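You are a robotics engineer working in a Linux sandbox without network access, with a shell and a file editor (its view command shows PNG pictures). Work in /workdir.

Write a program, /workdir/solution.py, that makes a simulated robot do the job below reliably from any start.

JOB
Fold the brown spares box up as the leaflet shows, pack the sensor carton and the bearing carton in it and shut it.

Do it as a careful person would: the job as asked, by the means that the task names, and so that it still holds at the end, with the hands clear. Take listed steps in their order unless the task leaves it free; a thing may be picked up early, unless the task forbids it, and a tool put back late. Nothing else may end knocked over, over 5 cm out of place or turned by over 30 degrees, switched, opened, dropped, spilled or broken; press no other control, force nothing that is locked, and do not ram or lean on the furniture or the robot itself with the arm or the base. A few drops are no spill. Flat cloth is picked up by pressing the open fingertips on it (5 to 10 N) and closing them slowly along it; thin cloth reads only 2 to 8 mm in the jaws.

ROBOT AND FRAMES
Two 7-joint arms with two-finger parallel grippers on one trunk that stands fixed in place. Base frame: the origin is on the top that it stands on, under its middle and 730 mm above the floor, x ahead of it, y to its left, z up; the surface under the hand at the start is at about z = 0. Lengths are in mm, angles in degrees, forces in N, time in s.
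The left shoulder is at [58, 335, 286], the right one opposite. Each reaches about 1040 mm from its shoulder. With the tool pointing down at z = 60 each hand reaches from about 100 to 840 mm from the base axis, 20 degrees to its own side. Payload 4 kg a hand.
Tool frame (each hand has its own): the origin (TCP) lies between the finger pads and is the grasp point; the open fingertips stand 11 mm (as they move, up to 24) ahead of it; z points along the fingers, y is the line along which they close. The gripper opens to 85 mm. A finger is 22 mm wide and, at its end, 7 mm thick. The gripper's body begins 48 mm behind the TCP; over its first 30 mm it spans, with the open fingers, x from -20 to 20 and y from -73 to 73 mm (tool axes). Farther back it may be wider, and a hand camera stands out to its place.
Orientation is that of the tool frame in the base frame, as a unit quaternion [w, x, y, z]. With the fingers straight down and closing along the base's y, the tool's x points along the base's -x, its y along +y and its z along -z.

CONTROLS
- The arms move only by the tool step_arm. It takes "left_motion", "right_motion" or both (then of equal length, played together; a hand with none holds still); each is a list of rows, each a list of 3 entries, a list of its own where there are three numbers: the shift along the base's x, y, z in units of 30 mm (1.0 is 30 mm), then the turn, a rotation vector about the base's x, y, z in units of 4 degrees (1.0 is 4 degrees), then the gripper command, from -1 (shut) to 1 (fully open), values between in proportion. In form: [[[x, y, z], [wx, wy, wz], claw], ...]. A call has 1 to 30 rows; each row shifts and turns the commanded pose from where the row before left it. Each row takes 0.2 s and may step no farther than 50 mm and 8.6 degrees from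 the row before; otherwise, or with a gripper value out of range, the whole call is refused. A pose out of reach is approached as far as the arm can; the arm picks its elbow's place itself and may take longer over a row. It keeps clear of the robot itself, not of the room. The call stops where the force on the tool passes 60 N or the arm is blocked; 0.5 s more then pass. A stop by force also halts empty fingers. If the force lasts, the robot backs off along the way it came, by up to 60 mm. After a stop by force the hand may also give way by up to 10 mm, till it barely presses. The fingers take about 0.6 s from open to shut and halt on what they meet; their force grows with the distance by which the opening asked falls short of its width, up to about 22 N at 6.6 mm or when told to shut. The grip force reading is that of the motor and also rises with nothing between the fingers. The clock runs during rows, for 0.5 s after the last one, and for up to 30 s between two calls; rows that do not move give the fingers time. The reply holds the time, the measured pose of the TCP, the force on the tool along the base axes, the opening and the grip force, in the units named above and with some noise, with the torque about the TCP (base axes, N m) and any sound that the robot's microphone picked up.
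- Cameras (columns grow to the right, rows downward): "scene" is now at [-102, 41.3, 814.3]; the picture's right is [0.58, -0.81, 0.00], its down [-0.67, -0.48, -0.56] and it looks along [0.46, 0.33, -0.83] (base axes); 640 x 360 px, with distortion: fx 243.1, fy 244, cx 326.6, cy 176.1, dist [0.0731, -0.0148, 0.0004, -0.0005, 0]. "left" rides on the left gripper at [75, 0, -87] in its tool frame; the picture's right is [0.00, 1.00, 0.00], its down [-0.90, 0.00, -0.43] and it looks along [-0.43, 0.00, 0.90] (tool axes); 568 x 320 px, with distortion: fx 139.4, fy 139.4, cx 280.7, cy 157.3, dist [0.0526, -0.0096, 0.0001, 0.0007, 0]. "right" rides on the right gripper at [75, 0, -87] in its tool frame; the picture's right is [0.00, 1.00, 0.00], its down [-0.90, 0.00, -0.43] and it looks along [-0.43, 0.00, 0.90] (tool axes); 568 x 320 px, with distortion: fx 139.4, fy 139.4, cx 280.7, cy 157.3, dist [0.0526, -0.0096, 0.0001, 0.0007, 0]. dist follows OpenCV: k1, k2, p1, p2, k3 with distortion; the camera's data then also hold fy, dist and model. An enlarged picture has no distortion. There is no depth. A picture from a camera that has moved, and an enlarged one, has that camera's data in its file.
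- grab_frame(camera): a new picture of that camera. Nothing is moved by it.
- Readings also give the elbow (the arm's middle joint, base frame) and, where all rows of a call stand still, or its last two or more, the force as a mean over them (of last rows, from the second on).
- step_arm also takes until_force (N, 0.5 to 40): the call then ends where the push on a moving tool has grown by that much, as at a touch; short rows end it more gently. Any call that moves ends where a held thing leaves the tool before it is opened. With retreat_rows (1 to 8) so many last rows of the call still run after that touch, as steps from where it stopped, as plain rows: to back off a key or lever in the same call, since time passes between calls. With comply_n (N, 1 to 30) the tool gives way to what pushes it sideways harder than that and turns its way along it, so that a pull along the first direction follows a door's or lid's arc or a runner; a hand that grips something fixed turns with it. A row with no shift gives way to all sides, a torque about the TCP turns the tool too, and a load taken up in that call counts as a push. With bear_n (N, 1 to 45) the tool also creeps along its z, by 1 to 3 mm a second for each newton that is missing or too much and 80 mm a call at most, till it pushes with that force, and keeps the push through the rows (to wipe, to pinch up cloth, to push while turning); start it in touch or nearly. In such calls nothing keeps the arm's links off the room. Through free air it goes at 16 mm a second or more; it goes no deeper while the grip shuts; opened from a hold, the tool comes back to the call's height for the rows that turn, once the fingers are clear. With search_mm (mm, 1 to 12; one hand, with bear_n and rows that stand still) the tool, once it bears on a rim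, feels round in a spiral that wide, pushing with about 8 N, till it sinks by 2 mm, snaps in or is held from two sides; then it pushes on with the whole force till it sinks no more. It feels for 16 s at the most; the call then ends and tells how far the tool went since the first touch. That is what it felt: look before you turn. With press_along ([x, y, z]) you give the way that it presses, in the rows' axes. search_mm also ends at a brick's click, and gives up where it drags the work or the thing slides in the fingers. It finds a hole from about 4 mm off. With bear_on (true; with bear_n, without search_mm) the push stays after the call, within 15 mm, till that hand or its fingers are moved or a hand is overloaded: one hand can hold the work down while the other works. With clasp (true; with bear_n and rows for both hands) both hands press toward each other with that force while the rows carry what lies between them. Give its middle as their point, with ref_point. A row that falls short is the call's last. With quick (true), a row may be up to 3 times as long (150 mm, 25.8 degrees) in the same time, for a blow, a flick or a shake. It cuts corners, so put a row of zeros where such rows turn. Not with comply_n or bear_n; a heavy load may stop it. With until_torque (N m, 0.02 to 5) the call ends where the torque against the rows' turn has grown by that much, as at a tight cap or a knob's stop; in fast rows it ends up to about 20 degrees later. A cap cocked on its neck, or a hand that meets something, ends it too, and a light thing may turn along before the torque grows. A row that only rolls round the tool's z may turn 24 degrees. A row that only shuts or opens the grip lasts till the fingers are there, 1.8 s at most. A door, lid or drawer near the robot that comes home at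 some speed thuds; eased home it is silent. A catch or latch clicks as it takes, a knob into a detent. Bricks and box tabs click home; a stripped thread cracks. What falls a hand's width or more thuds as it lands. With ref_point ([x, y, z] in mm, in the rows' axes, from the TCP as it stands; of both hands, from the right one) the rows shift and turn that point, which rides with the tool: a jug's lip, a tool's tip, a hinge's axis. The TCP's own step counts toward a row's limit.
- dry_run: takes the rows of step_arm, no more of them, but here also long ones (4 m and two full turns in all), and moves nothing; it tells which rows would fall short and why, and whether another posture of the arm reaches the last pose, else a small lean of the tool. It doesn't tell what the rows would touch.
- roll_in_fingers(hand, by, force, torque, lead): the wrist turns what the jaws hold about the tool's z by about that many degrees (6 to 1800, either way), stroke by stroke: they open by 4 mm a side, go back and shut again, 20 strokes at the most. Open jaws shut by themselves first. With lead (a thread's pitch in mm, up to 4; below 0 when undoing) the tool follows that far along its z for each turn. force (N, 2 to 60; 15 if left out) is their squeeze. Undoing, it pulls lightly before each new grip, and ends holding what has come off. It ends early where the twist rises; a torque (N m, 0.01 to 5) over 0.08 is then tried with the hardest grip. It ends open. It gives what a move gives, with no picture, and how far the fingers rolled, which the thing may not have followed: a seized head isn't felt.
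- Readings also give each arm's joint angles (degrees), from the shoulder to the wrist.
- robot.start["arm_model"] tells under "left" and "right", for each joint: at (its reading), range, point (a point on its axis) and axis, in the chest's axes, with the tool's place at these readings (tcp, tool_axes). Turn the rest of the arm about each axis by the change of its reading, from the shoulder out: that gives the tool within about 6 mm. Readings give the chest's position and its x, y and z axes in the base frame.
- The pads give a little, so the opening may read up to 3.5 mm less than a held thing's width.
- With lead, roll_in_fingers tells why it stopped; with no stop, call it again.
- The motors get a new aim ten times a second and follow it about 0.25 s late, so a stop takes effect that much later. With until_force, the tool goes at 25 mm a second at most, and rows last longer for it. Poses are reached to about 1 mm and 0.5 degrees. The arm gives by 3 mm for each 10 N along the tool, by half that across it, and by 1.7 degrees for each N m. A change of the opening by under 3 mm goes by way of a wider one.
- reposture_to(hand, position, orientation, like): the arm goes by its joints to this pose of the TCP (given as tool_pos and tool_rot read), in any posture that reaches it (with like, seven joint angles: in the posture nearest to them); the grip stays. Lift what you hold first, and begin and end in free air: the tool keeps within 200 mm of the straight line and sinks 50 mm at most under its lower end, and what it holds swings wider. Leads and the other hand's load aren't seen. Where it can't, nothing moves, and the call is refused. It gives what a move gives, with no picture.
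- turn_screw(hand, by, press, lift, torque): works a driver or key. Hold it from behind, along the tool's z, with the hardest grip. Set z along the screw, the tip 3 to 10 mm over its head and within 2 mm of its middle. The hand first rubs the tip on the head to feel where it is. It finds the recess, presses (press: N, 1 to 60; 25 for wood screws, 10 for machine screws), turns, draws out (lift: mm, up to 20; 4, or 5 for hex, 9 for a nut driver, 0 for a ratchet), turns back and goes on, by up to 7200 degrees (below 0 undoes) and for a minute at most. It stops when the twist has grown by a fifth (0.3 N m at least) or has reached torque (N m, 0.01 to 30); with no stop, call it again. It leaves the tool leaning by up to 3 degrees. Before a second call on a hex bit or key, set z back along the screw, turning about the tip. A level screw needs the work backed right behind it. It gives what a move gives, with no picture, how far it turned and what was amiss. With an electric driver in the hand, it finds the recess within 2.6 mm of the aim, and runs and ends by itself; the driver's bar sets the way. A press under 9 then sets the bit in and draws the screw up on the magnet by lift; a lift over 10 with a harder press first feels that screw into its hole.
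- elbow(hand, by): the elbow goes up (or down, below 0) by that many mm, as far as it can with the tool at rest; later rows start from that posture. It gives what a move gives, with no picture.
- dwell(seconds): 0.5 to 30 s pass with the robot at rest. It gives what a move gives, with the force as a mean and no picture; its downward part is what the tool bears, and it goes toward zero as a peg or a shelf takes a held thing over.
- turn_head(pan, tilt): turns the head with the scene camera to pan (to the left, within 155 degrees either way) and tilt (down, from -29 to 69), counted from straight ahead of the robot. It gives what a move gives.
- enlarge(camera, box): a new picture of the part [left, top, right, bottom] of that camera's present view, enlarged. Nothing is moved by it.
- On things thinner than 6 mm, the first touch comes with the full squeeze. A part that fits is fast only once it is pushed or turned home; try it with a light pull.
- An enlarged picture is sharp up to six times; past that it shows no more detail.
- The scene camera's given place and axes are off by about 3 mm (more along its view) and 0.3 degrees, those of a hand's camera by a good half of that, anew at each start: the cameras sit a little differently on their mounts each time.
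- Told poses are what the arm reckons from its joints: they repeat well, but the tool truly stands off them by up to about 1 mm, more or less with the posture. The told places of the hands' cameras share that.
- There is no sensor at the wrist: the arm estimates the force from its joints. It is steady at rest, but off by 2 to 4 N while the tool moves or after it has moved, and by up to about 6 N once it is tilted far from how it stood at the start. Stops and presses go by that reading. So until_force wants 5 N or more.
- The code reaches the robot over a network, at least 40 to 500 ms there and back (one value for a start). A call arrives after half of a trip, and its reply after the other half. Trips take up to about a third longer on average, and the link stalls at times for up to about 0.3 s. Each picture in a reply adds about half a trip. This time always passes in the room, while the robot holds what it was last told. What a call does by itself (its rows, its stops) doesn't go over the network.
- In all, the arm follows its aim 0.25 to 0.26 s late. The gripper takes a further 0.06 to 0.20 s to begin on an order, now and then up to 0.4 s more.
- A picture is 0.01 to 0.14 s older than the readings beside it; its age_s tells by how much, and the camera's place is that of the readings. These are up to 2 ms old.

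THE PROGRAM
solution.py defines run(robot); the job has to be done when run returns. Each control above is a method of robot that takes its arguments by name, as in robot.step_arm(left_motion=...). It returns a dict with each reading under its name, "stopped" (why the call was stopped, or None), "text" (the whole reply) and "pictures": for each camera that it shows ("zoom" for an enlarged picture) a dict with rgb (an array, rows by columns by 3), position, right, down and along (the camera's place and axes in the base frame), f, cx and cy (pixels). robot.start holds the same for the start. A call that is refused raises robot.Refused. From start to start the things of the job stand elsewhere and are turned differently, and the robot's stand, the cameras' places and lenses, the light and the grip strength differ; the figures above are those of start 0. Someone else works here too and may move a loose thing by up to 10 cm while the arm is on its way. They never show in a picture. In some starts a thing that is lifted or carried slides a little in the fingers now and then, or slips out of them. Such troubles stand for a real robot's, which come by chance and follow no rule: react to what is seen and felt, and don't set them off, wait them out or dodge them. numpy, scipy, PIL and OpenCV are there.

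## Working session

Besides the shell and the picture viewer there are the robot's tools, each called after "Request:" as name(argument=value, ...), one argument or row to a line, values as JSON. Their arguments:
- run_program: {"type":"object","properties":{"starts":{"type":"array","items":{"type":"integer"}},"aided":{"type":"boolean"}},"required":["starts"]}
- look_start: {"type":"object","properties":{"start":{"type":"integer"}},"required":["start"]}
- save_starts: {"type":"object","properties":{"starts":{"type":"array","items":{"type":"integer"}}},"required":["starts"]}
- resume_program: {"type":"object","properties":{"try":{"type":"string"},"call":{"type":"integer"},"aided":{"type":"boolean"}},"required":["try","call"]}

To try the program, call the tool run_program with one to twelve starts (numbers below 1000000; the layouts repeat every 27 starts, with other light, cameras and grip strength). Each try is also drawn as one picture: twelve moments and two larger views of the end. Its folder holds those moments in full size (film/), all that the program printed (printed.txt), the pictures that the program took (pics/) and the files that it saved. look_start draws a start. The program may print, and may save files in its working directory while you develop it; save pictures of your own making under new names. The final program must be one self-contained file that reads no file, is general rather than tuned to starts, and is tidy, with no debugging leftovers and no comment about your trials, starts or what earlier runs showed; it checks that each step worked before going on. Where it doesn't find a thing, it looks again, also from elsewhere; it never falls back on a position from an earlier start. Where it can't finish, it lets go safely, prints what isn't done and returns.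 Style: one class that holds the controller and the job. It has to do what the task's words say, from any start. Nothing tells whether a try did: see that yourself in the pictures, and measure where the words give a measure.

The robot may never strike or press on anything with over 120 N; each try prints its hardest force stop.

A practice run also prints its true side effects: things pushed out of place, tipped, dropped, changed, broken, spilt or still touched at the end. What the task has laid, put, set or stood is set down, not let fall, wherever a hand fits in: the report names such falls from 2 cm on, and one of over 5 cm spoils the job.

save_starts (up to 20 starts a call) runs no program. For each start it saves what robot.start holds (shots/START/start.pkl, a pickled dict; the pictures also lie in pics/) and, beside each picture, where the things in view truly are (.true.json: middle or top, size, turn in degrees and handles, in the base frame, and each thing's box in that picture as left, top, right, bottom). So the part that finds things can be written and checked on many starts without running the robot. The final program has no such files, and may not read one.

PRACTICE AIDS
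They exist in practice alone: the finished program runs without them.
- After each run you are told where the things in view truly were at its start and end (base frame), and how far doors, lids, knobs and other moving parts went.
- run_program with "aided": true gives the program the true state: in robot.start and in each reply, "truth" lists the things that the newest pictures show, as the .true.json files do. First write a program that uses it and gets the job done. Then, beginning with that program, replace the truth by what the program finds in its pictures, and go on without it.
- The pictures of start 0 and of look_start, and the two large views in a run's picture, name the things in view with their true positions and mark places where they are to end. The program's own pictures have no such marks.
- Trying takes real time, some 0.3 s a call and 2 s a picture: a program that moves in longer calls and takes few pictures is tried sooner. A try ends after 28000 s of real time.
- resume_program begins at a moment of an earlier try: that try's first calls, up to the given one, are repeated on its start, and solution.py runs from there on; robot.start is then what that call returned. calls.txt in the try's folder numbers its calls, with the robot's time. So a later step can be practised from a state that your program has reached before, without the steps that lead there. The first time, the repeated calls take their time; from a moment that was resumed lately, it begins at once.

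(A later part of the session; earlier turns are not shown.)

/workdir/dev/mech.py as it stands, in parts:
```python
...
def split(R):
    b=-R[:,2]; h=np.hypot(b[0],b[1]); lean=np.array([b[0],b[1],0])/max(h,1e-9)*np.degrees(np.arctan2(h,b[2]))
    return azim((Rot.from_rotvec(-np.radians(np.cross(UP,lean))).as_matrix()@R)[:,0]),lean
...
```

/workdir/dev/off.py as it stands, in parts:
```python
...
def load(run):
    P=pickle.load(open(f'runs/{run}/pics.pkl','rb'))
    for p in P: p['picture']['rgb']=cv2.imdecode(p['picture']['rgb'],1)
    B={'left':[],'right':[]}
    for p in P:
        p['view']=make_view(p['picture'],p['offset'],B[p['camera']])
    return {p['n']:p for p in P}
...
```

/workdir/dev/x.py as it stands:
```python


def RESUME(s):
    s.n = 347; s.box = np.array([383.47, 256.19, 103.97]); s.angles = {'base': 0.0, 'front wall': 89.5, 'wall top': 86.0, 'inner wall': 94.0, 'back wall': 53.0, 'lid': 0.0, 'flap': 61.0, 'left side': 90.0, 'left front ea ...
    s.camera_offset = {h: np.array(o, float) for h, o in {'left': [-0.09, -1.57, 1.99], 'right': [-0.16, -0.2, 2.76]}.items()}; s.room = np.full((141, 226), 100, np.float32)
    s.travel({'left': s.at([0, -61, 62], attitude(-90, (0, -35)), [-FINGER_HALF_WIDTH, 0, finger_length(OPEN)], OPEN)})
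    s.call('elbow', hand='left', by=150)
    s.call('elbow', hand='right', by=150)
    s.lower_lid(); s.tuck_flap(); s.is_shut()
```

```bash
cd /workdir && cat > dev/arms.py <<'E'
import sys,pickle,numpy as np
from scipy.spatial.transform import Rotation
np.set_printoptions(precision=0,suppress=True,linewidth=200)
SH={'left':np.array([60,330,285.]),'right':np.array([60,-330,285.])}
def wrist(r,h):
    q=r[h+'_tool_rot']; return np.array(r[h+'_tool_pos'])-310*Rotation.from_quat([*q[1:],q[0]]).as_matrix()[:,2]
def swing(r,h):
    a=wrist(r,h)-SH[h]; a/=np.linalg.norm(a); e=np.array(r[h+'_elbow'])-SH[h]; side=np.cross([0,0,1],a); side/=np.linalg.norm(side)
    return np.degrees(np.arctan2(e@side,e@np.cross(a,side)))
def chain(r,h):
    P=[SH[h]*[1,1,0],SH[h],np.array(r[h+'_elbow']),wrist(r,h),np.array(r[h+'_tool_pos'])]
    return np.vstack([np.linspace(a,b,20) for a,b in zip(P,P[1:])])
def gap(r):
    D=np.linalg.norm(chain(r,'left')[:,None]-chain(r,'right')[None],axis=2); D[60:,60:]=999; i,j=np.unravel_index(D.argmin(),D.shape); return D.min(),i/20,j/20
def line(r): return f"{r['n']} {r['stack'][-3] if len(r['stack'])>2 else ''} "+' '.join(f"{h[0]}: el{np.array(r[h+'_elbow'])} wr{wrist(r,h)} sw{swing(r,h):.0f}" for h in SH)+' gap %.0f %.1f %.1f '%gap(r)+str(r['text'] or '')[-95:]
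if __name__=='__main__':
    for r in pickle.load(open(f'/workdir/runs/{sys.argv[1]}/arms.pkl','rb')):
        if int(sys.argv[2])<=r['n']<=int(sys.argv[3]): print(line(r))
E
python3 dev/arms.py 050_start50 347 376 | sed 's/\. */ /g; s/  */ /g' | cut -c1-200
```

```text
348 travel l: el[401 193 492 ] wr[630 318 317 ] sw-35 r: el[ 206 -170 647 ] wr[383 61 529 ] sw-3 gap 133 1 9 3 1 
349 l: el[400 280 530 ] wr[629 319 318 ] sw-11 r: el[ 206 -170 647 ] wr[383 61 529 ] sw-3 gap 219 1 9 3 0 ['left hand out of reach, approached as far as the arm can: row 1']
350 l: el[400 280 529 ] wr[629 319 318 ] sw-11 r: el[ 206 -169 646 ] wr[383 61 529 ] sw-3 gap 219 1 9 3 0 ['right hand out of reach, approached as far as the arm can: row 1']
351 travel l: el[400 244 519 ] wr[630 320 318 ] sw-20 r: el[ 206 -169 646 ] wr[383 61 529 ] sw-3 gap 184 1 9 3 0 
352 lower_lid l: el[403 244 515 ] wr[630 319 310 ] sw-20 r: el[ 206 -169 646 ] wr[383 61 529 ] sw-3 gap 184 1 9 3 0 
353 travel l: el[403 243 514 ] wr[630 319 310 ] sw-21 r: el[ 205 -170 647 ] wr[383 61 530 ] sw-2 gap 183 1 9 3 0 
355 travel l: el[403 243 514 ] wr[630 318 310 ] sw-21 r: el[ 83 -66 612 ] wr[ 71 90 340 ] sw-3 gap 191 0 2 4 0 
356 go l: el[403 243 514 ] wr[630 318 310 ] sw-21 r: el[ 128 -120 644 ] wr[133 108 428 ] sw-7 gap 165 1 4 3 4 
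357 go l: el[404 244 514 ] wr[630 320 310 ] sw-20 r: el[218 -99 600 ] wr[261 132 391 ] sw-12 gap 149 1 6 3 0 
358 go l: el[404 244 514 ] wr[630 320 310 ] sw-20 r: el[129 -41 584 ] wr[216 184 383 ] sw4 gap 105 1 4 3 0 e arm can: row 10 (row 10: the arm would meet the other arm; short by 2 0 mm and 4 0 degrees)
359 go l: el[404 244 514 ] wr[630 320 310 ] sw-20 r: el[168 -50 581 ] wr[210 189 382 ] sw-6 gap 101 1 4 3 0 the arm can: row 3 (row 3: the arm would meet the other arm; short by 1 0 mm and 6 0 degrees
360 go l: el[404 244 514 ] wr[630 320 310 ] sw-20 r: el[155 -45 581 ] wr[199 185 372 ] sw-4 gap 108 1 4 3 0 the arm can: row 2 (row 2: the arm would meet the other arm; short by 5 0 mm and 3 0 degrees
361 go l: el[404 244 514 ] wr[630 320 310 ] sw-20 r: el[155 -45 581 ] wr[199 186 372 ] sw-4 gap 108 1 4 3 0 the arm can: row 1 (row 1: the arm would meet the other arm; short by 5 0 mm and 2 0 degrees
362 go l: el[412 251 503 ] wr[662 328 329 ] sw-22 r: el[155 -45 581 ] wr[200 185 372 ] sw-4 gap 110 1 4 3 0 
363 go l: el[332 196 578 ] wr[564 303 395 ] sw-28 r: el[155 -45 580 ] wr[200 185 372 ] sw-4 gap 97 1 4 3 0 
364 go l: el[326 190 581 ] wr[543 297 380 ] sw-27 r: el[153 -45 581 ] wr[198 185 373 ] sw-4 gap 95 1 4 3 0 
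365 tuck_flap l: el[342 179 560 ] wr[550 301 360 ] sw-30 r: el[195 -35 554 ] wr[241 208 360 ] sw-9 gap 86 1 5 2 9 ight wrist leant on something, up to 47 N', 'hardest press of base, trunk or arm so fa
366 go l: el[350 184 554 ] wr[576 307 373 ] sw-32 r: el[193 -33 553 ] wr[241 208 357 ] sw-8 gap 87 1 5 2 9 ['hardest press of base, trunk or arm so far: 40 N']
367 go l: el[340 214 578 ] wr[584 350 433 ] sw-31 r: el[193 -33 552 ] wr[241 208 356 ] sw-8 gap 107 1 4 3 0 ['hardest press of base, trunk or arm so far: 40 N']
368 go l: el[341 214 577 ] wr[584 350 432 ] sw-32 r: el[218 -37 543 ] wr[266 216 363 ] sw-12 gap 110 1 5 2 9 ['hardest press of base, trunk or arm so far: 40 N']
369 go l: el[341 214 578 ] wr[584 350 432 ] sw-31 r: el[239 -40 532 ] wr[292 221 366 ] sw-15 gap 118 1 6 2 9 ['hardest press of base, trunk or arm so far: 40 N']
370 go l: el[341 214 577 ] wr[584 350 432 ] sw-32 r: el[259 -41 517 ] wr[319 229 368 ] sw-18 gap 127 1 6 2 8 ['hardest press of base, trunk or arm so far: 40 N']
371 tuck_flap l: el[341 214 577 ] wr[584 350 432 ] sw-32 r: el[260 -41 517 ] wr[320 230 368 ] sw-18 gap 127 1 6 2 8 ['hardest press of base, trunk or arm so far: 40 N']
372 go l: el[341 214 577 ] wr[584 350 432 ] sw-32 r: el[181 -32 557 ] wr[226 203 354 ] sw-7 gap 106 1 4 3 0 ['hardest press of base, trunk or arm so far: 40 N']
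373 go l: el[341 214 577 ] wr[584 350 432 ] sw-32 r: el[175 -39 567 ] wr[217 200 367 ] sw-7 gap 97 1 4 3 0 her arm; short by 9 0 mm and 0 0 degrees)', 'hardest press of base, trunk or arm so far: 40 N
374 travel l: el[341 214 577 ] wr[584 350 432 ] sw-32 r: el[175 -39 567 ] wr[217 201 367 ] sw-7 gap 97 1 4 3 0 er arm; short by 42 0 mm and 0 0 degrees)', 'hardest press of base, trunk or arm so far: 
375 travel l: el[341 214 577 ] wr[584 350 432 ] sw-32 r: el[188 -66 587 ] wr[246 150 367 ] sw-5 gap 144 1 5 3 0 ['hardest press of base, trunk or arm so far: 40 N']
376 travel l: el[340 214 578 ] wr[584 350 433 ] sw-31 r: el[ 171 -154 652 ] wr[382 61 560 ] sw7 gap 160 1 9 3 0 ['hardest press of base, trunk or arm so far: 40 N']
```

```bash
cd /workdir; python3 - <<'E'
import pickle,numpy as np
exec(open('dev/arms.py').read().split("if __name__")[0])
R=pickle.load(open('runs/050_start50/arms.pkl','rb'))
for r in R:
    if r['n'] in (348,349,351,362,363,366,378): print(r['n'],np.array(r['left_joint angles']),round(swing(r,'left')),np.array(r['right_joint angles']))
for s in range(27):
    r=pickle.load(open(f'shots/{s}/start.pkl','rb')); print(s,np.array(r['left_joint angles']),round(swing(r,'left')),np.array(r['right_joint angles']),round(swing(r,'right'))) if s in (0,1,3,4,16,19,21,23,24) else 0
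print([ (j['range']) for j in r['arm_model']['left']['joints']] if 'joints' in r['arm_model']['left'] else r['arm_model']['left'])
E
```

```text
348 [-161.  -60. -140.   78.  -33.   91.   13.] -35 [49. 31. -2. 81.  1. 68. 54.]
349 [-175.  -54. -168.   79.  -16.   83.   -2.] -11 [49. 31. -2. 81.  1. 68. 54.]
351 [-169.  -56. -156.   79.  -23.   86.    4.] -20 [49. 31. -2. 81.  1. 68. 54.]
362 [-170.  -59. -155.   70.  -23.   92.    4.] -22 [73. 46. -3. 86. 46. 39.  9.]
363 [-157.  -46. -142.   91.  -28.   75.    9.] -28 [73. 46. -4. 86. 46. 39.  9.]
366 [-156.  -50. -138.   90.  -32.   75.   13.] -32 [67. 51. -8. 78. 37. 44.  8.]
378 [-138.  -12. -116.  132.  -15.   44.    8.] -15 [59. 30. 15. 78. -7. 73. 61.]
0 [ -22.   21.   24.   84.   -8.   77. -133.] -9 [ 49.  25.   0.  78.   0.  77. 131.] -2
1 [ -20.   26.   24.   87.  -11.   69. -134.] -11 [ 50.  22.   3.  75.  -1.  83. 133.] 0
3 [ -59.   26.   20.   86.   -9.   69. -100.] -8 [ 52.  25.   4.  72.  -2.  84. 132.] 1
4 [ -58.   25.   22.   82.   -9.   75. -100.] -9 [ 51.  26.   0.  70.  -0.  84. 129.] -2
16 [-81.  24.  14.  85.  -6.  71. -85.] -5 [ 50.  28.  -1.  80.   1.  72. 128.] -2
19 [ -23.   24.   20.   82.   -8.   75. -137.] -8 [ 49.  21.   2.  74.  -1.  85. 134.] 0
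21 [-80.  25.  14.  86.  -6.  70. -85.] -5 [ 52.  27.   1.  71.  -1.  82. 129.] -1
23 [-81.   5.   9.  96.  -1.  79. -89.] 0 [ 49.  26.   1.  86.  -0.  68. 132.] -1
24 [-74.  26.  23.  86. -11.  70. -81.] -10 [ 47.  21.  -0.  75.   0.  84. 133.] -2
{'at': [-57.01, 25.47, 23.25, 84.67, -10.3, 71.99, -98.53], 'range': [[-175.0, 175.0], [-126.0, 126.0], [-175.0, 175.0], [2.0, 145.0], [-175.0, 175.0], [-117.0, 117.0], [-175.0, 175.0]], 'point': [[60.0, 330.0, -128.3], [55.5, 332.9, 0.0], [99.4, 412.3, 190.0], [154.8, 486.9, 378.8], [190.6, 681.6, 313.2], [205.8, 781.2, 280.4], [206.0, 781.1, 113.0]], 'axis': [[0.0, 0.0, -1.0], [-0.8387, 0.5445, 0.0], [0.2342, 0.3607, 0.9028], [-0.9647, 0.2014, 0.1698], [0.1419, 0.9402, -0.3096], [-0.9888, 0.1491, -0.0003], [0.0002, -0.0004, -1.0]], 'slides': [False, False, False, False, False, False, False], 'tcp': [206.0, 781.0, -29.1], 'tool_axes': [[-1.0, 0.0008, -0.0002], [0.0008, 1.0, -0.0004], [0.0002, -0.0004, -1.0]]}
```

```bash
cd /workdir && ls && wc -l dev/parts/*.py && cat dev/build.sh && cat dev/arms.py && cat dev/mkresume.py
```

```text
dev
pics
runs
shots
solution.py
start0
  187 dev/parts/a_geometry.py
  228 dev/parts/b_vision.py
  729 dev/parts/c_job.py
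 1144 total
#!/bin/bash
cd /workdir; cat dev/parts/a_geometry.py dev/parts/b_vision.py dev/parts/c_job.py > dev/job.py
if [ "$1" = final ]; then cp dev/job.py solution.py; else cat dev/job.py dev/hooks.py $1 > solution.py; fi
python3 -c "import ast;ast.parse(open('solution.py').read())"
import sys,pickle,numpy as np
from scipy.spatial.transform import Rotation
np.set_printoptions(precision=0,suppress=True,linewidth=200)
SH={'left':np.array([60,330,285.]),'right':np.array([60,-330,285.])}
def wrist(r,h):
    q=r[h+'_tool_rot']; return np.array(r[h+'_tool_pos'])-310*Rotation.from_quat([*q[1:],q[0]]).as_matrix()[:,2]
def swing(r,h):
    a=wrist(r,h)-SH[h]; a/=np.linalg.norm(a); e=np.array(r[h+'_elbow'])-SH[h]; side=np.cross([0,0,1],a); side/=np.linalg.norm(side)
    return np.degrees(np.arctan2(e@side,e@np.cross(a,side)))
def chain(r,h):
    P=[SH[h]*[1,1,0],SH[h],np.array(r[h+'_elbow']),wrist(r,h),np.array(r[h+'_tool_pos'])]
    return np.vstack([np.linspace(a,b,20) for a,b in zip(P,P[1:])])
def gap(r):
    D=np.linalg.norm(chain(r,'left')[:,None]-chain(r,'right')[None],axis=2); D[60:,60:]=999; i,j=np.unravel_index(D.argmin(),D.shape); return D.min(),i/20,j/20
def line(r): return f"{r['n']} {r['stack'][-3] if len(r['stack'])>2 else ''} "+' '.join(f"{h[0]}: el{np.array(r[h+'_elbow'])} wr{wrist(r,h)} sw{swing(r,h):.0f}" for h in SH)+' gap %.0f %.1f %.1f '%gap(r)+str(r['text'] or '')[-95:]
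if __name__=='__main__':
    for r in pickle.load(open(f'/workdir/runs/{sys.argv[1]}/arms.pkl','rb')):
        if int(sys.argv[2])<=r['n']<=int(sys.argv[3]): print(line(r))
"""mkresume.py RUN CALL 'body' -> dev/x.py with the program's state at that call"""
import sys,pickle,re,numpy as np
run,call,body=sys.argv[1],int(sys.argv[2]),sys.argv[3]
P=[p for p in pickle.load(open(f'/workdir/runs/{run}/pics.pkl','rb')) if p['n']>call] or pickle.load(open(f'/workdir/runs/{run}/pics.pkl','rb'))[-1:]
off={h:next((p['offset'].round(2).tolist() for p in P if p['camera']==h),[0,0,0]) for h in ('left','right')}
edge=re.search(r'table edge ([\d.]+)',open(f'/workdir/runs/{run}/log.txt').read())[1]
open('/workdir/dev/x.py','w').write(f'''

def RESUME(s):
    s.n = {call}; s.box = np.array({P[0]['box'].round(2).tolist()}); s.angles = { {k:float(v) for k,v in P[0]['angles'].items()} }; s.table_edge = {edge}
    s.camera_offset = {{h: np.array(o, float) for h, o in {off}.items()}}; s.room = np.full((141, 226), 100, np.float32)
'''+''.join('    '+l+'\n' for l in body.strip().split('\n')))
```

```bash
cd /workdir && sed -n 1,520p dev/parts/c_job.py
```

```text
class BoxPacker:
    """The controller of the two arms and the job. A goal is (TCP, tool axes, opening); None keeps a part."""

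    def __init__(self, robot):
        self.robot = robot
        self.reading = robot.start
        self.aim = {hand: self.measured(hand) for hand in HANDS}
        self.opening = {hand: float(np.clip(self.reading[f'{hand}_gripper_width'], 0, OPEN)) for hand in HANDS}
        self.pressing = None            # the hand that bears on the box
        self.carrying = None            # the carton in the left hand
        self.heard = ''
        self.camera_offset = {hand: np.zeros(3) for hand in HANDS}
        self.balances = {hand: [] for hand in HANDS}
        self.box = None                 # x, y, yaw
        self.angles = {name: 0.0 for name in PANELS}
        self.table_edge = None
        self.cartons = {}               # name: x, y, yaw where it was last seen
        self.room = None

    def run(self):
        steps = [('lay the blank straight', self.lay_blank),
                 ('fold the sides up', self.fold_sides),
                 ('fold the front ears in', self.fold_front_ears),
                 ('roll the front wall in', self.fold_front),
                 ('fold the back ears in', self.fold_back_ears),
                 ('crease the wings and the flap', self.crease_lid),
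                 ('raise the back wall', self.raise_back_wall),
                 *((f'pack the {name}', lambda name=name: self.pack(name)) for name in CARTONS),
                 ('shut the lid', self.shut)]
        for index, (_, step) in enumerate(steps):
            try:
                step()
            except (RuntimeError, self.robot.Refused) as trouble:
                self.let_go()
                print(f'Stopped: {trouble}. Not done: {", ".join(name for name, _ in steps[index:])}.')
                return
        print('The box is folded, packed and shut.')

    # ------------------------------------------------------------ controller

    def call(self, control, **arguments):
        reply = getattr(self.robot, control)(**arguments)
        if 'left_tool_pos' in reply:
            self.reading = reply
        self.heard += ''.join(line for line in reply['text'].splitlines() if line.startswith('heard'))
        return reply

    def measured(self, hand):
        w, x, y, z = self.reading[f'{hand}_tool_rot']
        return np.array(self.reading[f'{hand}_tool_pos']), Rotation.from_quat([x, y, z, w]).as_matrix()

    def width(self, hand):
        return self.reading[f'{hand}_gripper_width']

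    def force(self, hand):
        """The force on the tool along the box's axes."""
        return np.array(self.reading[f'{hand}_force']) @ turn(UP, self.box[2])

    def tip(self, hand, contact):
        """Where a point of the tool is in the box frame."""
        position, axes = self.measured(hand)
        return unplace(self.box, position + axes @ contact)

    def at(self, point, axes, contact=None, opening=None):
        """As touching(), with the point and the axes in the box frame."""
        return touching(place(self.box, point), turn(UP, self.box[2]) @ axes, contact, opening)

    def waypoints(self, hand, path, step, twist):
        """The path in full goals that lie step mm and twist degrees apart at most."""
        way = [(*self.aim[hand], self.opening[hand])]
        for goal in path:
            start, start_axes, _ = way[-1]
            end, end_axes, opening = (old if new is None else new for old, new in zip(way[-1], goal))
            spin = Rotation.from_matrix(end_axes @ start_axes.T).as_rotvec(degrees=True)
            count = int(np.ceil(max(1, np.linalg.norm(end - start) / step, np.linalg.norm(spin) / twist) - 1e-6))
            way += [(start + (end - start) * share, turn(spin, share) @ start_axes, opening)
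                    for share in np.arange(1, count + 1) / count]
        return way[1:]

    def row_to(self, hand, position, axes, opening):
        shift = position - self.aim[hand][0]
        spin = Rotation.from_matrix(axes @ self.aim[hand][1].T).as_rotvec(degrees=True)
        self.aim[hand], self.opening[hand] = (position, axes), opening
        return [(shift / 30).tolist(), (spin / 4).tolist(), float(2 * opening / OPEN - 1)]

    def move(self, paths, step=45, twist=8.3, **options):
        """Plays the hands' paths together. False if a push or the arm's reach cut them short."""
        ways = {hand: self.waypoints(hand, path, step, twist) for hand, path in paths.items()}
        count = max(map(len, ways.values()))
        ways = {hand: way + way[-1:] * (count - len(way)) for hand, way in ways.items()}
        for first in range(0, count, 30):
            rows = {f'{hand}_motion': [self.row_to(hand, *goal) for goal in way[first:first + 30]]
                    for hand, way in ways.items()}
            reply = self.call('step_arm', **rows, **options)
            if reply['stopped'] or 'is now the measured one' in reply['text'] or 'out of reach' in reply['text']:
                self.aim.update({hand: self.measured(hand) for hand in ways})
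                slip = re.search(r'row (\d+).*left the tool', reply['text'])
                rest = {hand: way[first + int(slip[1]) - 1:] for hand, way in ways.items()} if slip else None
                return bool(slip) and not self.carrying and self.move(rest, step, twist, **options)
        return True

    def go(self, hand, *path, **options):
        return self.move({hand: path}, **options)

    def shift(self, hand, by, **options):
        """Moves the hand along the box's axes."""
        return self.go(hand, (self.aim[hand][0] + turn(UP, self.box[2]) @ by, None, None), **options)

    def grip(self, hand, opening):
        self.go(hand, *[(None, None, opening)] * 4)

    def wait(self, seconds):
        self.call('dwell', seconds=seconds)

    def route(self, hand, goal, height):
        """Up to a height, across, and down to the goal, never turning the camera past the arm's own column."""
        (start, start_axes), (end, end_axes, opening) = self.aim[hand], goal
        ends = []
        for position, axes in ((start, start_axes), (end, end_axes)):
            outward = azimuth(position - SHOULDER[hand])
            camera, lean = camera_and_lean(axes)
            ends.append(np.array([*position[:2], max(position[2], height), outward + wrap(camera - outward), *lean]))
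        change = ends[1] - ends[0]
        count = int(np.ceil(max(1, np.linalg.norm(change[:3]) / 44, np.linalg.norm(change[3:]) / 8)))
        across = [(way[:3], attitude(way[3], way[4:]), opening) for way in np.linspace(*ends, count + 1)[1:]]
        return [(ends[0][:3], None, None)] * int(start[2] < height) + across + [goal] * int(end[2] < height)

    def travel(self, goals, height=100):
        """Takes the hands through free air to their goals, stepping aside if the robot is in its own way."""
        if self.pressing in goals:
            self.release()
        for _ in range(3):
            if self.move({hand: self.route(hand, goal, height) for hand, goal in goals.items()}):
                return
            if 'out of reach' not in self.reading['text'] or min(self.aim[hand][0][2] for hand in goals) < 70:
                break
            self.move({hand: [(self.aim[hand][0] + [30, 50 * SIGN[hand], 0], None, None)] for hand in goals})
        raise RuntimeError(f'the {" and the ".join(goals)} hand could not get to its place')

    def stroke(self, tracks):
        """Presses the fingertips on the first point of their tracks and draws them along the rest."""
        paths = {hand: [pressing_on(hand, point) for point in track] for hand, track in tracks.items()}
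        self.travel({hand: (path[0][0] + 15 * UP, *path[0][1:]) for hand, path in paths.items()})
        if self.move({hand: path[:1] for hand, path in paths.items()}, step=4):
            self.move({hand: path[1:] for hand, path in paths.items()})

    def bear(self, hand, force):
        """Presses down and keeps the push up while the other hand works."""
        self.call('step_arm', **{f'{hand}_motion': [self.row_to(hand, *self.aim[hand], self.opening[hand])] * 3},
                  bear_n=force, bear_on=True, press_along=[0, 0, -1])
        self.pressing = hand

    def release(self, by=(0, 0, 44)):
        hand, self.pressing = self.pressing, None
        self.aim[hand] = self.measured(hand)
        self.shift(hand, by)
        self.aim[hand] = self.measured(hand)

    def let_go(self):
        """Sets down what is held and takes both hands up."""
        try:
            if self.carrying:
                self.shift('left', [0, 0, -self.aim['left'][0][2]], step=5, until_force=7)
            for hand in HANDS:
                self.aim[hand] = self.measured(hand)
                if self.width(hand) > 1.5:
                    self.grip(hand, min(OPEN, self.width(hand) + 15))
                self.go(hand, (self.aim[hand][0] + 100 * UP, None, None), step=20)
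        except self.robot.Refused:
            print('The hands could not be taken clear.')

    # --------------------------------------------------------------- looking

    def view(self, camera):
        picture = self.call('grab_frame', camera=camera)['pictures'][camera]
        return make_view(picture, self.camera_offset[camera], self.balances[camera])

    def close_view(self, camera, whole, point, radius):
        """An enlarged view of what lies within a radius of a point."""
        half = radius * np.linalg.norm(np.cross(whole.matrix[0], whole.axes[2])) / np.linalg.norm(point - whole.position)
        frame = np.clip(project(whole, point) + [[-half], [half]], 0, whole.card.shape[::-1])
        picture = self.call('enlarge', camera=camera, box=frame.astype(int).ravel().tolist())['pictures']['zoom']
        return make_view(picture, self.camera_offset[camera], self.balances[camera])

    def fit(self, views, guesses=({},)):
        """Measures the box and takes the guess at its hinges that best explains the views. None if it isn't there."""
        results = [fit_box(views, self.box, {**self.angles, **guess}) for guess in guesses]
        choice = np.argmax([sum(np.nansum(silhouette(view, result.pose, result.angles) * (view.card - 0.5))
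                                for view in views) for result in results])
        if results[choice].share < 0.55:
            return None
        self.box, self.angles = results[choice].pose, {**self.angles, **guesses[choice]}
        return results[choice]

    def search(self, views, area, yaws, guesses=({},)):
        """Looks for the box all over an area."""
        last = self.box
        x, y, yaw = search_box(views, self.angles, area, yaws, 12)
        self.box = search_box(views, self.angles, (x - 12, x + 12, y - 12, y + 12), yaw + np.arange(-6, 7, 1.5), 3)
        result = self.fit(views, guesses)
        if not result:
            self.box = last
        return result

    def look(self, hand, guesses=({},), height=150):
        """Measures the box from that hand's side. The hand ends out of the other one's way."""
        for u, v, rise in ((0, 0, 0), (25, -50, 50), (10, 20, 100)):
            spot = [SIGN[hand] * (155 + u) - 35, self.box[0] - 335 + v, height + rise]
            self.travel({hand: self.at(spot, attitude(0), [0, 0, 0], 0)}, height)
            views = [self.view(hand)]
            x, y, yaw = self.box
            result = self.fit(views, guesses) or self.search(
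                views, (x - 132, x + 132, y - 132, y + 132), yaw + np.arange(-36, 37, 6), guesses)
            if result:
                return result
        raise RuntimeError('the box is not where it should be, or not in the shape it should have')

    def survey(self):
        """Finds the flat blank, the table's edge and the things to keep away from."""
        for x, y, height in ((320, 300, 340), (370, 240, 380), (280, 360, 300)):
            self.travel({hand: (np.array([x, y + 180. * sign, height]), attitude(0), 0) for hand, sign in SIGN.items()}, 150)
            views = [self.view(hand) for hand in HANDS]
            self.table_edge = self.table_edge or find_table_edge(views)
            if self.table_edge and (self.box is not None and self.fit(views)
                                    or self.search(views, (120, 520, 20, 580), np.arange(0, 360, 6))):
                close = self.close_view('left', views[0], np.array([290, 520, 0]), 240)
                cartons = {name: find_carton(close, name) for name in CARTONS}
                self.cartons.update({name: carton.pose for name, carton in cartons.items() if carton})
                self.room = map_room(views, self.table_edge, self.cartons)
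                if len(self.cartons) == len(CARTONS):
                    return
        if self.room is None:
            raise RuntimeError('the flat blank or the edge of the table is not to be seen')

    def calibrate(self, hand):
        """Finds how the hand's camera sits on its mount, from views of the blank a quarter turn apart."""
        self.travel({OTHER[hand]: self.at([-260 * SIGN[hand], 0, 200], attitude(0), [0, 0, 0], 0)})
        views = []
        for camera in (-180, -90, 0) if hand == 'left' else (90, -90, 0):
            self.travel({hand: self.at([0, 10, 150], attitude(camera), [0, 0, 0], 0)})
            views.append(self.view(hand))
        result = fit_box(views, self.box, self.angles, play=2)
        if result.share > 0.55:
            self.camera_offset[hand] += result.offset
        self.look(hand)

    # -------------------------------------------------------- moving the box

    def crowding(self, poses, outline, margin):
        """For each pose, how badly the outline runs into other things."""
        return (np.fmax(0, margin - sample(self.room, map_cells(place(poses, outline)))) ** 2).sum(1) / 100

    def best_place(self, usual, x_range, wrists, margin=42):
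        """The pose nearest to the usual one with room all round and the wrists' extreme places within reach."""
        poses = np.stack(np.meshgrid(np.arange(x_range[0], x_range[1] + 1, 5), usual[1] + np.arange(-120, 121, 5),
                                     usual[2] + np.arange(-12, 16, 3)), -1).reshape(-1, 3)
        cost = (((poses - usual) / [30, 30, 6]) ** 2).sum(1) + self.crowding(poses, footprint(self.angles, 0), margin)
        for hand, point in wrists:
            wrist = place(poses, [[*point, 0]])[:, 0, :2]
            radius = {name: np.linalg.norm(wrist - SHOULDER[name][:2], axis=1) for name in HANDS}
            lacks = [WRIST_NEAREST - radius[hand], radius[hand] - WRIST_FARTHEST,
                     COLUMN_CLEARANCE - radius[OTHER[hand]], CLEAR_OF_MAST - wrist[:, 0]]
            cost += (np.maximum(0, lacks) ** 2).sum(0)
        return poses[cost.argmin()]

    def plan_drag(self, goal):
        """Poses along a curve to the goal that sweeps the blank past the other things."""
        share = np.linspace(0, 1, 25)[:, None]
        straight = self.box + share * [*(goal - self.box)[:2], wrap(goal[2] - self.box[2])]
        outline = footprint(self.angles, 0)

        def cost(poses):
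            overhang = np.maximum(0, poses[:, 0] + 65 - self.table_edge).sum()
            return self.crowding(poses, outline, 12).sum() + 10 * overhang + abs(poses - straight).max() / 10

        return min((straight + 4 * share * (1 - share) * bulge
                    for bulge in table_grid(-60, 60, -75, 75, 15).reshape(-1, 3)), key=cost)

    def drag(self, poses):
        """Slides the blank a part of the way under two fingertips. These go farther, since they slip on it."""
        self.box = poses[abs(poses[:, 2] - poses[0, 2]) <= 24][-1]
        change = (self.box - poses[0]) * DRAG_GAIN
        start = np.array([*poses[0, :2], -change[2] / 2])
        count = int(max(np.hypot(*change[:2]), 2 * abs(change[2])) // 6) + 2
        self.stroke({hand: [place(pose, [0, 105 * sign, CARD]) for pose in np.linspace(start, start + change, count)]
                     for hand, sign in SIGN.items()})

    def lay_blank(self):
        """Brings the blank between the arms, with its front panels jutting over the table's edge."""
        for _ in range(18):
            self.survey()
            if self.crowding(self.box[None], footprint(self.angles, 0), -25)[0]:
                raise RuntimeError('the blank is caught in something that would be dragged along')
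            x = max(350, self.table_edge - 125)
            goal = self.best_place((x, 250, 90), (x, x), [('left', (10, -346))])
            if abs(self.box[0] - goal[0]) < 6 and abs(self.box[1] - goal[1]) < 8 and abs(wrap(self.box[2] - goal[2])) < 4:
                self.box[2] = wrap(self.box[2])
                self.calibrate('left')
                self.calibrate('right')
                return
            self.drag(self.plan_drag(goal))
        raise RuntimeError('the blank does not follow the fingers')

    def hold(self, hand, u, v, lean=None, camera=0):
        """Pins the box down with one fingertip. The other hand measures it before and after."""
        axes = attitude(camera, (20 * SIGN[hand], 0) if lean is None else lean)
        for _ in range(3):
            self.look(OTHER[hand])
            self.travel({hand: self.at([u, v, 12], axes, opening=0)})
            self.bear(hand, 28)
            self.look(OTHER[hand])
            if np.linalg.norm(self.tip(hand, [0, 0, finger_length(0)]) - [u, v, 5]) < 10:
                return
            self.release()
        raise RuntimeError('the box could not be pinned down')

    def pinch(self, u=20):
        """Takes the front wall between the left fingers. False unless it is as thick as a rolled wall."""
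        self.travel({'left': self.at([u, -63, 28], attitude(0, (10, 0)), opening=30)}, 90)
        self.grip('left', 0)
        self.box[:2] += (turn(UP, self.box[2]) @ V)[:2] * (self.tip('left', [0, 0, 0])[1] + 63)
        return 7 < self.width('left') < 12.5

    def unpinch(self):
        self.grip('left', 30)
        self.shift('left', [0, 0, 44])

    def slide_to(self, goal):
        """Slides the box by its front wall, which the left hand keeps hold of."""
        self.look('right')
        for _ in range(3):
            self.look('left')
            if self.pinch():
                position, axes = self.aim['left']
                end = place(goal, unplace(self.box, position)), turn(UP, goal[2] - self.box[2]) @ axes, None
                if self.go('left', end, step=10, twist=3):
                    self.box = np.array(goal, float)
                    self.look('right')
                    if np.linalg.norm(self.box - goal) < 6:
                        return
            self.unpinch()
        raise RuntimeError('the box could not be moved by its front wall')

    # --------------------------------------------------------------- folding

    def bite(self, hand, hinge, outward, length, axes):
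        """Lifts a flat panel by the friction of a finger on its edge. Gives how far out the edge was felt."""
        contact = toe(axes, outward)

        def on_table(distance, height=-1.2):
            return self.at(hinge + outward * distance + UP * height, axes, contact, 0)

        self.travel({hand: on_table(length + 9, 8)})
        for deeper in range(3):
            self.go(hand, on_table(length + 8), on_table(length + 2), on_table(length - 7 - deeper), step=4)
            felt = (self.tip(hand, contact) - hinge) @ outward + CARD / 2 - length
            self.go(hand, *[on_table(felt + length * cos(angle) - 8.5 - deeper + angle / 12, length * sin(angle) - 1.2)
                            for angle in (*np.arange(0, 20, 1.5), *np.arange(20, 36, 3))], step=5)
            lifted = self.force(hand) @ outward > 3.5
            if lifted:
                self.wait(1)
            self.shift(hand, outward * (length * (1 - cos(35)) + 10), step=15)
            if lifted:
                return felt
            self.go(hand, on_table(length + 9, 8))
        return None

    def sweep(self, hand, hinge, outward, length, axes, end):
        """Pushes a lifted panel over to an angle and holds it there till the crease has set."""
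        contact = toe(axes, outward)

        def ray(angle):
            return outward * cos(angle) + UP * sin(angle)

        def behind(angle):
            lean = np.interp(angle, [25, 80], [0, 20])
            overlap = np.interp(angle, [45, 90, 110, 140], [length * sin(12), length / 3, length / 3, 9])
            point = (hinge + UP * CARD / 2 + length * ray(angle) + CARD / 2 * ray(angle - 90)
                     - overlap * ray(max(angle, 90 - lean)) - outward * np.interp(angle, [12, 60], [3.5, 0]))
            return self.at(point, turn(np.cross(UP, outward), lean) @ axes, contact)

        self.travel({hand: self.at(hinge + outward * (length + 9) + UP * 8, axes, contact, 0)},
                    0 if self.aim[hand][0][2] < 80 else 100)
        self.go(hand, self.at(hinge + outward * (length + 8) - UP * 1.2, axes, contact), step=12)
        self.go(hand, *map(behind, (*range(12, 40, 4), *np.linspace(40, min(end, 135), 14))), step=8)
        if end > 135:
            self.go(hand, *map(behind, range(142, end + 1, 7)), step=3)
        self.wait(5)
        self.go(hand, *map(behind, np.linspace(end, min(105, end - 45), 5)), step=15)
        self.shift(hand, outward * 35 + UP * 10, step=15)

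    def fold(self, hand, name, middle, length, axes, end, folded):
        """Folds a panel that lies on the table. Folded tells where the hinges then come to rest."""
        hinge, outward = np.array([*middle, 0.]), PANELS[name][2]
        for attempt in range(4):
            felt = self.bite(hand, hinge, outward, length, axes) if self.angles[name] < 25 else 0
            if felt is not None or attempt:
                self.sweep(hand, hinge + outward * (felt or 0), outward, length, axes, end)
            self.look(hand, [{name: 0}, {name: 30}, folded])
            if self.angles[name] == folded[name]:
                return
        raise RuntimeError(f'the {name} does not stay up')

    def fold_sides(self):
        """Each side is bent right over, so that it springs back to upright. That splays its ears."""
        for hand, sign in SIGN.items():
            self.hold(OTHER[hand], -32 * sign, 0)
            self.fold(hand, f'{hand} side', (86.3 * sign, 0), 48, attitude(0), 170,
                      {f'{hand} side': 94, f'{hand} front ear': -43, f'{hand} back ear': -43})

    def fold_ear(self, hand, end, height, lean):
        """Sweeps an ear round the corner of its side and well past square."""
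        name = f'{hand} {end} ear'
        out, ahead = U * SIGN[hand], PANELS[name][2]

        def behind(angle):
            along, normal = ahead * cos(angle) - out * sin(angle), out * cos(angle) + ahead * sin(angle)
            gap = CARD / 2 + 8 * abs(sin(angle)) + 10 * abs(cos(angle))
            return self.at(out * 86.3 + ahead * 63 + UP * height + along * 30 + normal * gap, attitude(0, lean), opening=0)

        for _ in range(3):
            self.travel({hand: behind(-65)}, 85)
            self.go(hand, *map(behind, range(-50, 141, 10)), step=10)
            self.wait(4)
            self.go(hand, *map(behind, range(140, 59, -20)), (behind(60)[0] + 55 * UP, None, None), step=15)
            self.look(hand, [{name: angle} for angle in (-43, 84)])
            if self.angles[name] == 84:
                self.angles[f'{hand} side'] = 90
                return
        raise RuntimeError(f'the {name} does not stay in')

    def square_side(self, hand):
        """Pushes a side in till its front ear lies on the floor of the box."""
        sign = SIGN[hand]

        def outside(angle):
            return self.at([sign * (87.8 + 34 * cos(angle)), -20, 35], attitude(0, (5 * sign, 0)),
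                           [-FINGER_HALF_WIDTH * sign, 0, finger_length(0)], 0)

        self.travel({hand: outside(62)}, 85)
        self.go(hand, outside(93), outside(93), outside(62), step=4)

    def fold_front_ears(self):
        for hand in reversed(HANDS):
            if self.pressing != OTHER[hand]:
                self.hold(OTHER[hand], -32 * SIGN[hand], 0)
            self.fold_ear(hand, 'front', 8, (7 * SIGN[hand], -7))
            self.square_side(hand)

    def roll_front(self):
        """With the inner wall's edge between the open jaws, rolls the three front panels up and over."""
        def jaws(v, z, lean, opening):
            axes = attitude(0, (0, -lean))
            return self.at([10, v, z], axes, [0, np.sign(axes[1, 1]) * opening / 2, finger_length(opening)], opening)

        self.travel({'left': jaws(-181, 25, 27, 50)})
        self.go('left', jaws(-181, -22, 27, 50), jaws(-158, -22, 31, 50), step=15)
        for way in ((-152, 5, 33, 50), (-140, 22, 33, 50), (-117, 45, 36, 50), (-92, 64, 42, 50), (-68, 74, 48, 50),
                    (-45, 72, 48, 50), (-32, 58, 38, 47), (-28, 42, 22, 44), (-34, 26, 8, 35), (-39, 14, 0, 29),
                    (-43, 11, 0, 25), (-55, 11, 0, 10)):
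            self.go('left', jaws(*way), step=8, twist=3)

    def lock_front(self):
        """Squeezes the wall while lifting it, so that its tabs clear the floor, then presses them home."""
        self.grip('left', 0)
        for _ in range(8):
            self.shift('left', [0, -0.9, 2])
            if self.width('left') < 11:
                break
        squeezed = self.width('left') < 12.5
        self.go('left', self.at([10, -63, 8], attitude(0)), step=2.5)
        self.grip('left', 25)
        self.shift('left', [0, 0, 60])
        if squeezed:
            self.travel({'left': self.at([10, -59, 58], attitude(0), opening=0)}, 0)
            self.go('left', *[self.at([10, -59, 40], attitude(0))] * 3, step=3)
            self.shift('left', [0, 0, 44])

    def fold_front(self):
        """Only its tabs keep the front wall rolled: without them it springs open."""
        self.hold('right', -10, 30, (-10, 20), 90)
        rolled = False
        for _ in range(4):
            if rolled:
                self.travel({'left': self.at([10, -56, 11], attitude(0), opening=45)})
            else:
                self.heard = ''
                self.roll_front()
            self.lock_front()
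            self.look('left', [dict.fromkeys(FRONT_ROLLED, 0), FRONT_SPRUNG, FRONT_ROLLED])
            stayed, rolled = rolled, FRONT_ROLLED.items() <= self.angles.items()
            if rolled and (stayed or 'click' in self.heard):
                return
        raise RuntimeError('the tabs of the front wall do not hold')

    def fold_back_ears(self):
        wrists = [('left', (115, 69)), ('left', (110, 50)), ('right', (-60, 345))]
        self.slide_to(self.best_place((400, 245, 92), (self.table_edge - 125, self.table_edge - 55), wrists))
        self.unpinch()
        for hand in reversed(HANDS):
            self.hold(OTHER[hand], -32 * SIGN[hand], -15)
            self.fold_ear(hand, 'back', 14, (10, -8) if hand == 'left' else (-7, 7))

    def crease_lid(self):
        """The flap is left short of square: its spring against the front wall keeps the lid shut."""
        self.hold('right', -35, 150)
        self.fold('left', 'left wing', (82, 172), 40, attitude(0, (0, -18)), 177, {'left wing': 101})
        self.hold('left', 25, 135, (15, -15))
        self.fold('right', 'right wing', (-82, 185), 40, attitude(0), 177, {'right wing': 101})
        self.hold('left', -25, 140, (20, -20))
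        self.fold('right', 'flap', (-30, 238), 39, attitude(90, (-8, 0)), 115, {'flap': 61})

    def lift_lid(self):
        """Breaks the back wall's crease by lifting lid and wall as one, held by a wing."""
        axes = turn(V, 7) @ attitude(90, (0, 35))
        hinge, wing = np.array([-82, 66.5, CARD / 2]), turn(V, 7) @ [0, 108, 31]

        def on_wing(angle, back=0, opening=None):
            swing = turn(U, angle)
            return self.at(hinge + swing @ (wing - axes[:, 2] * back), swing @ axes, [0, 0, 0], opening)
```

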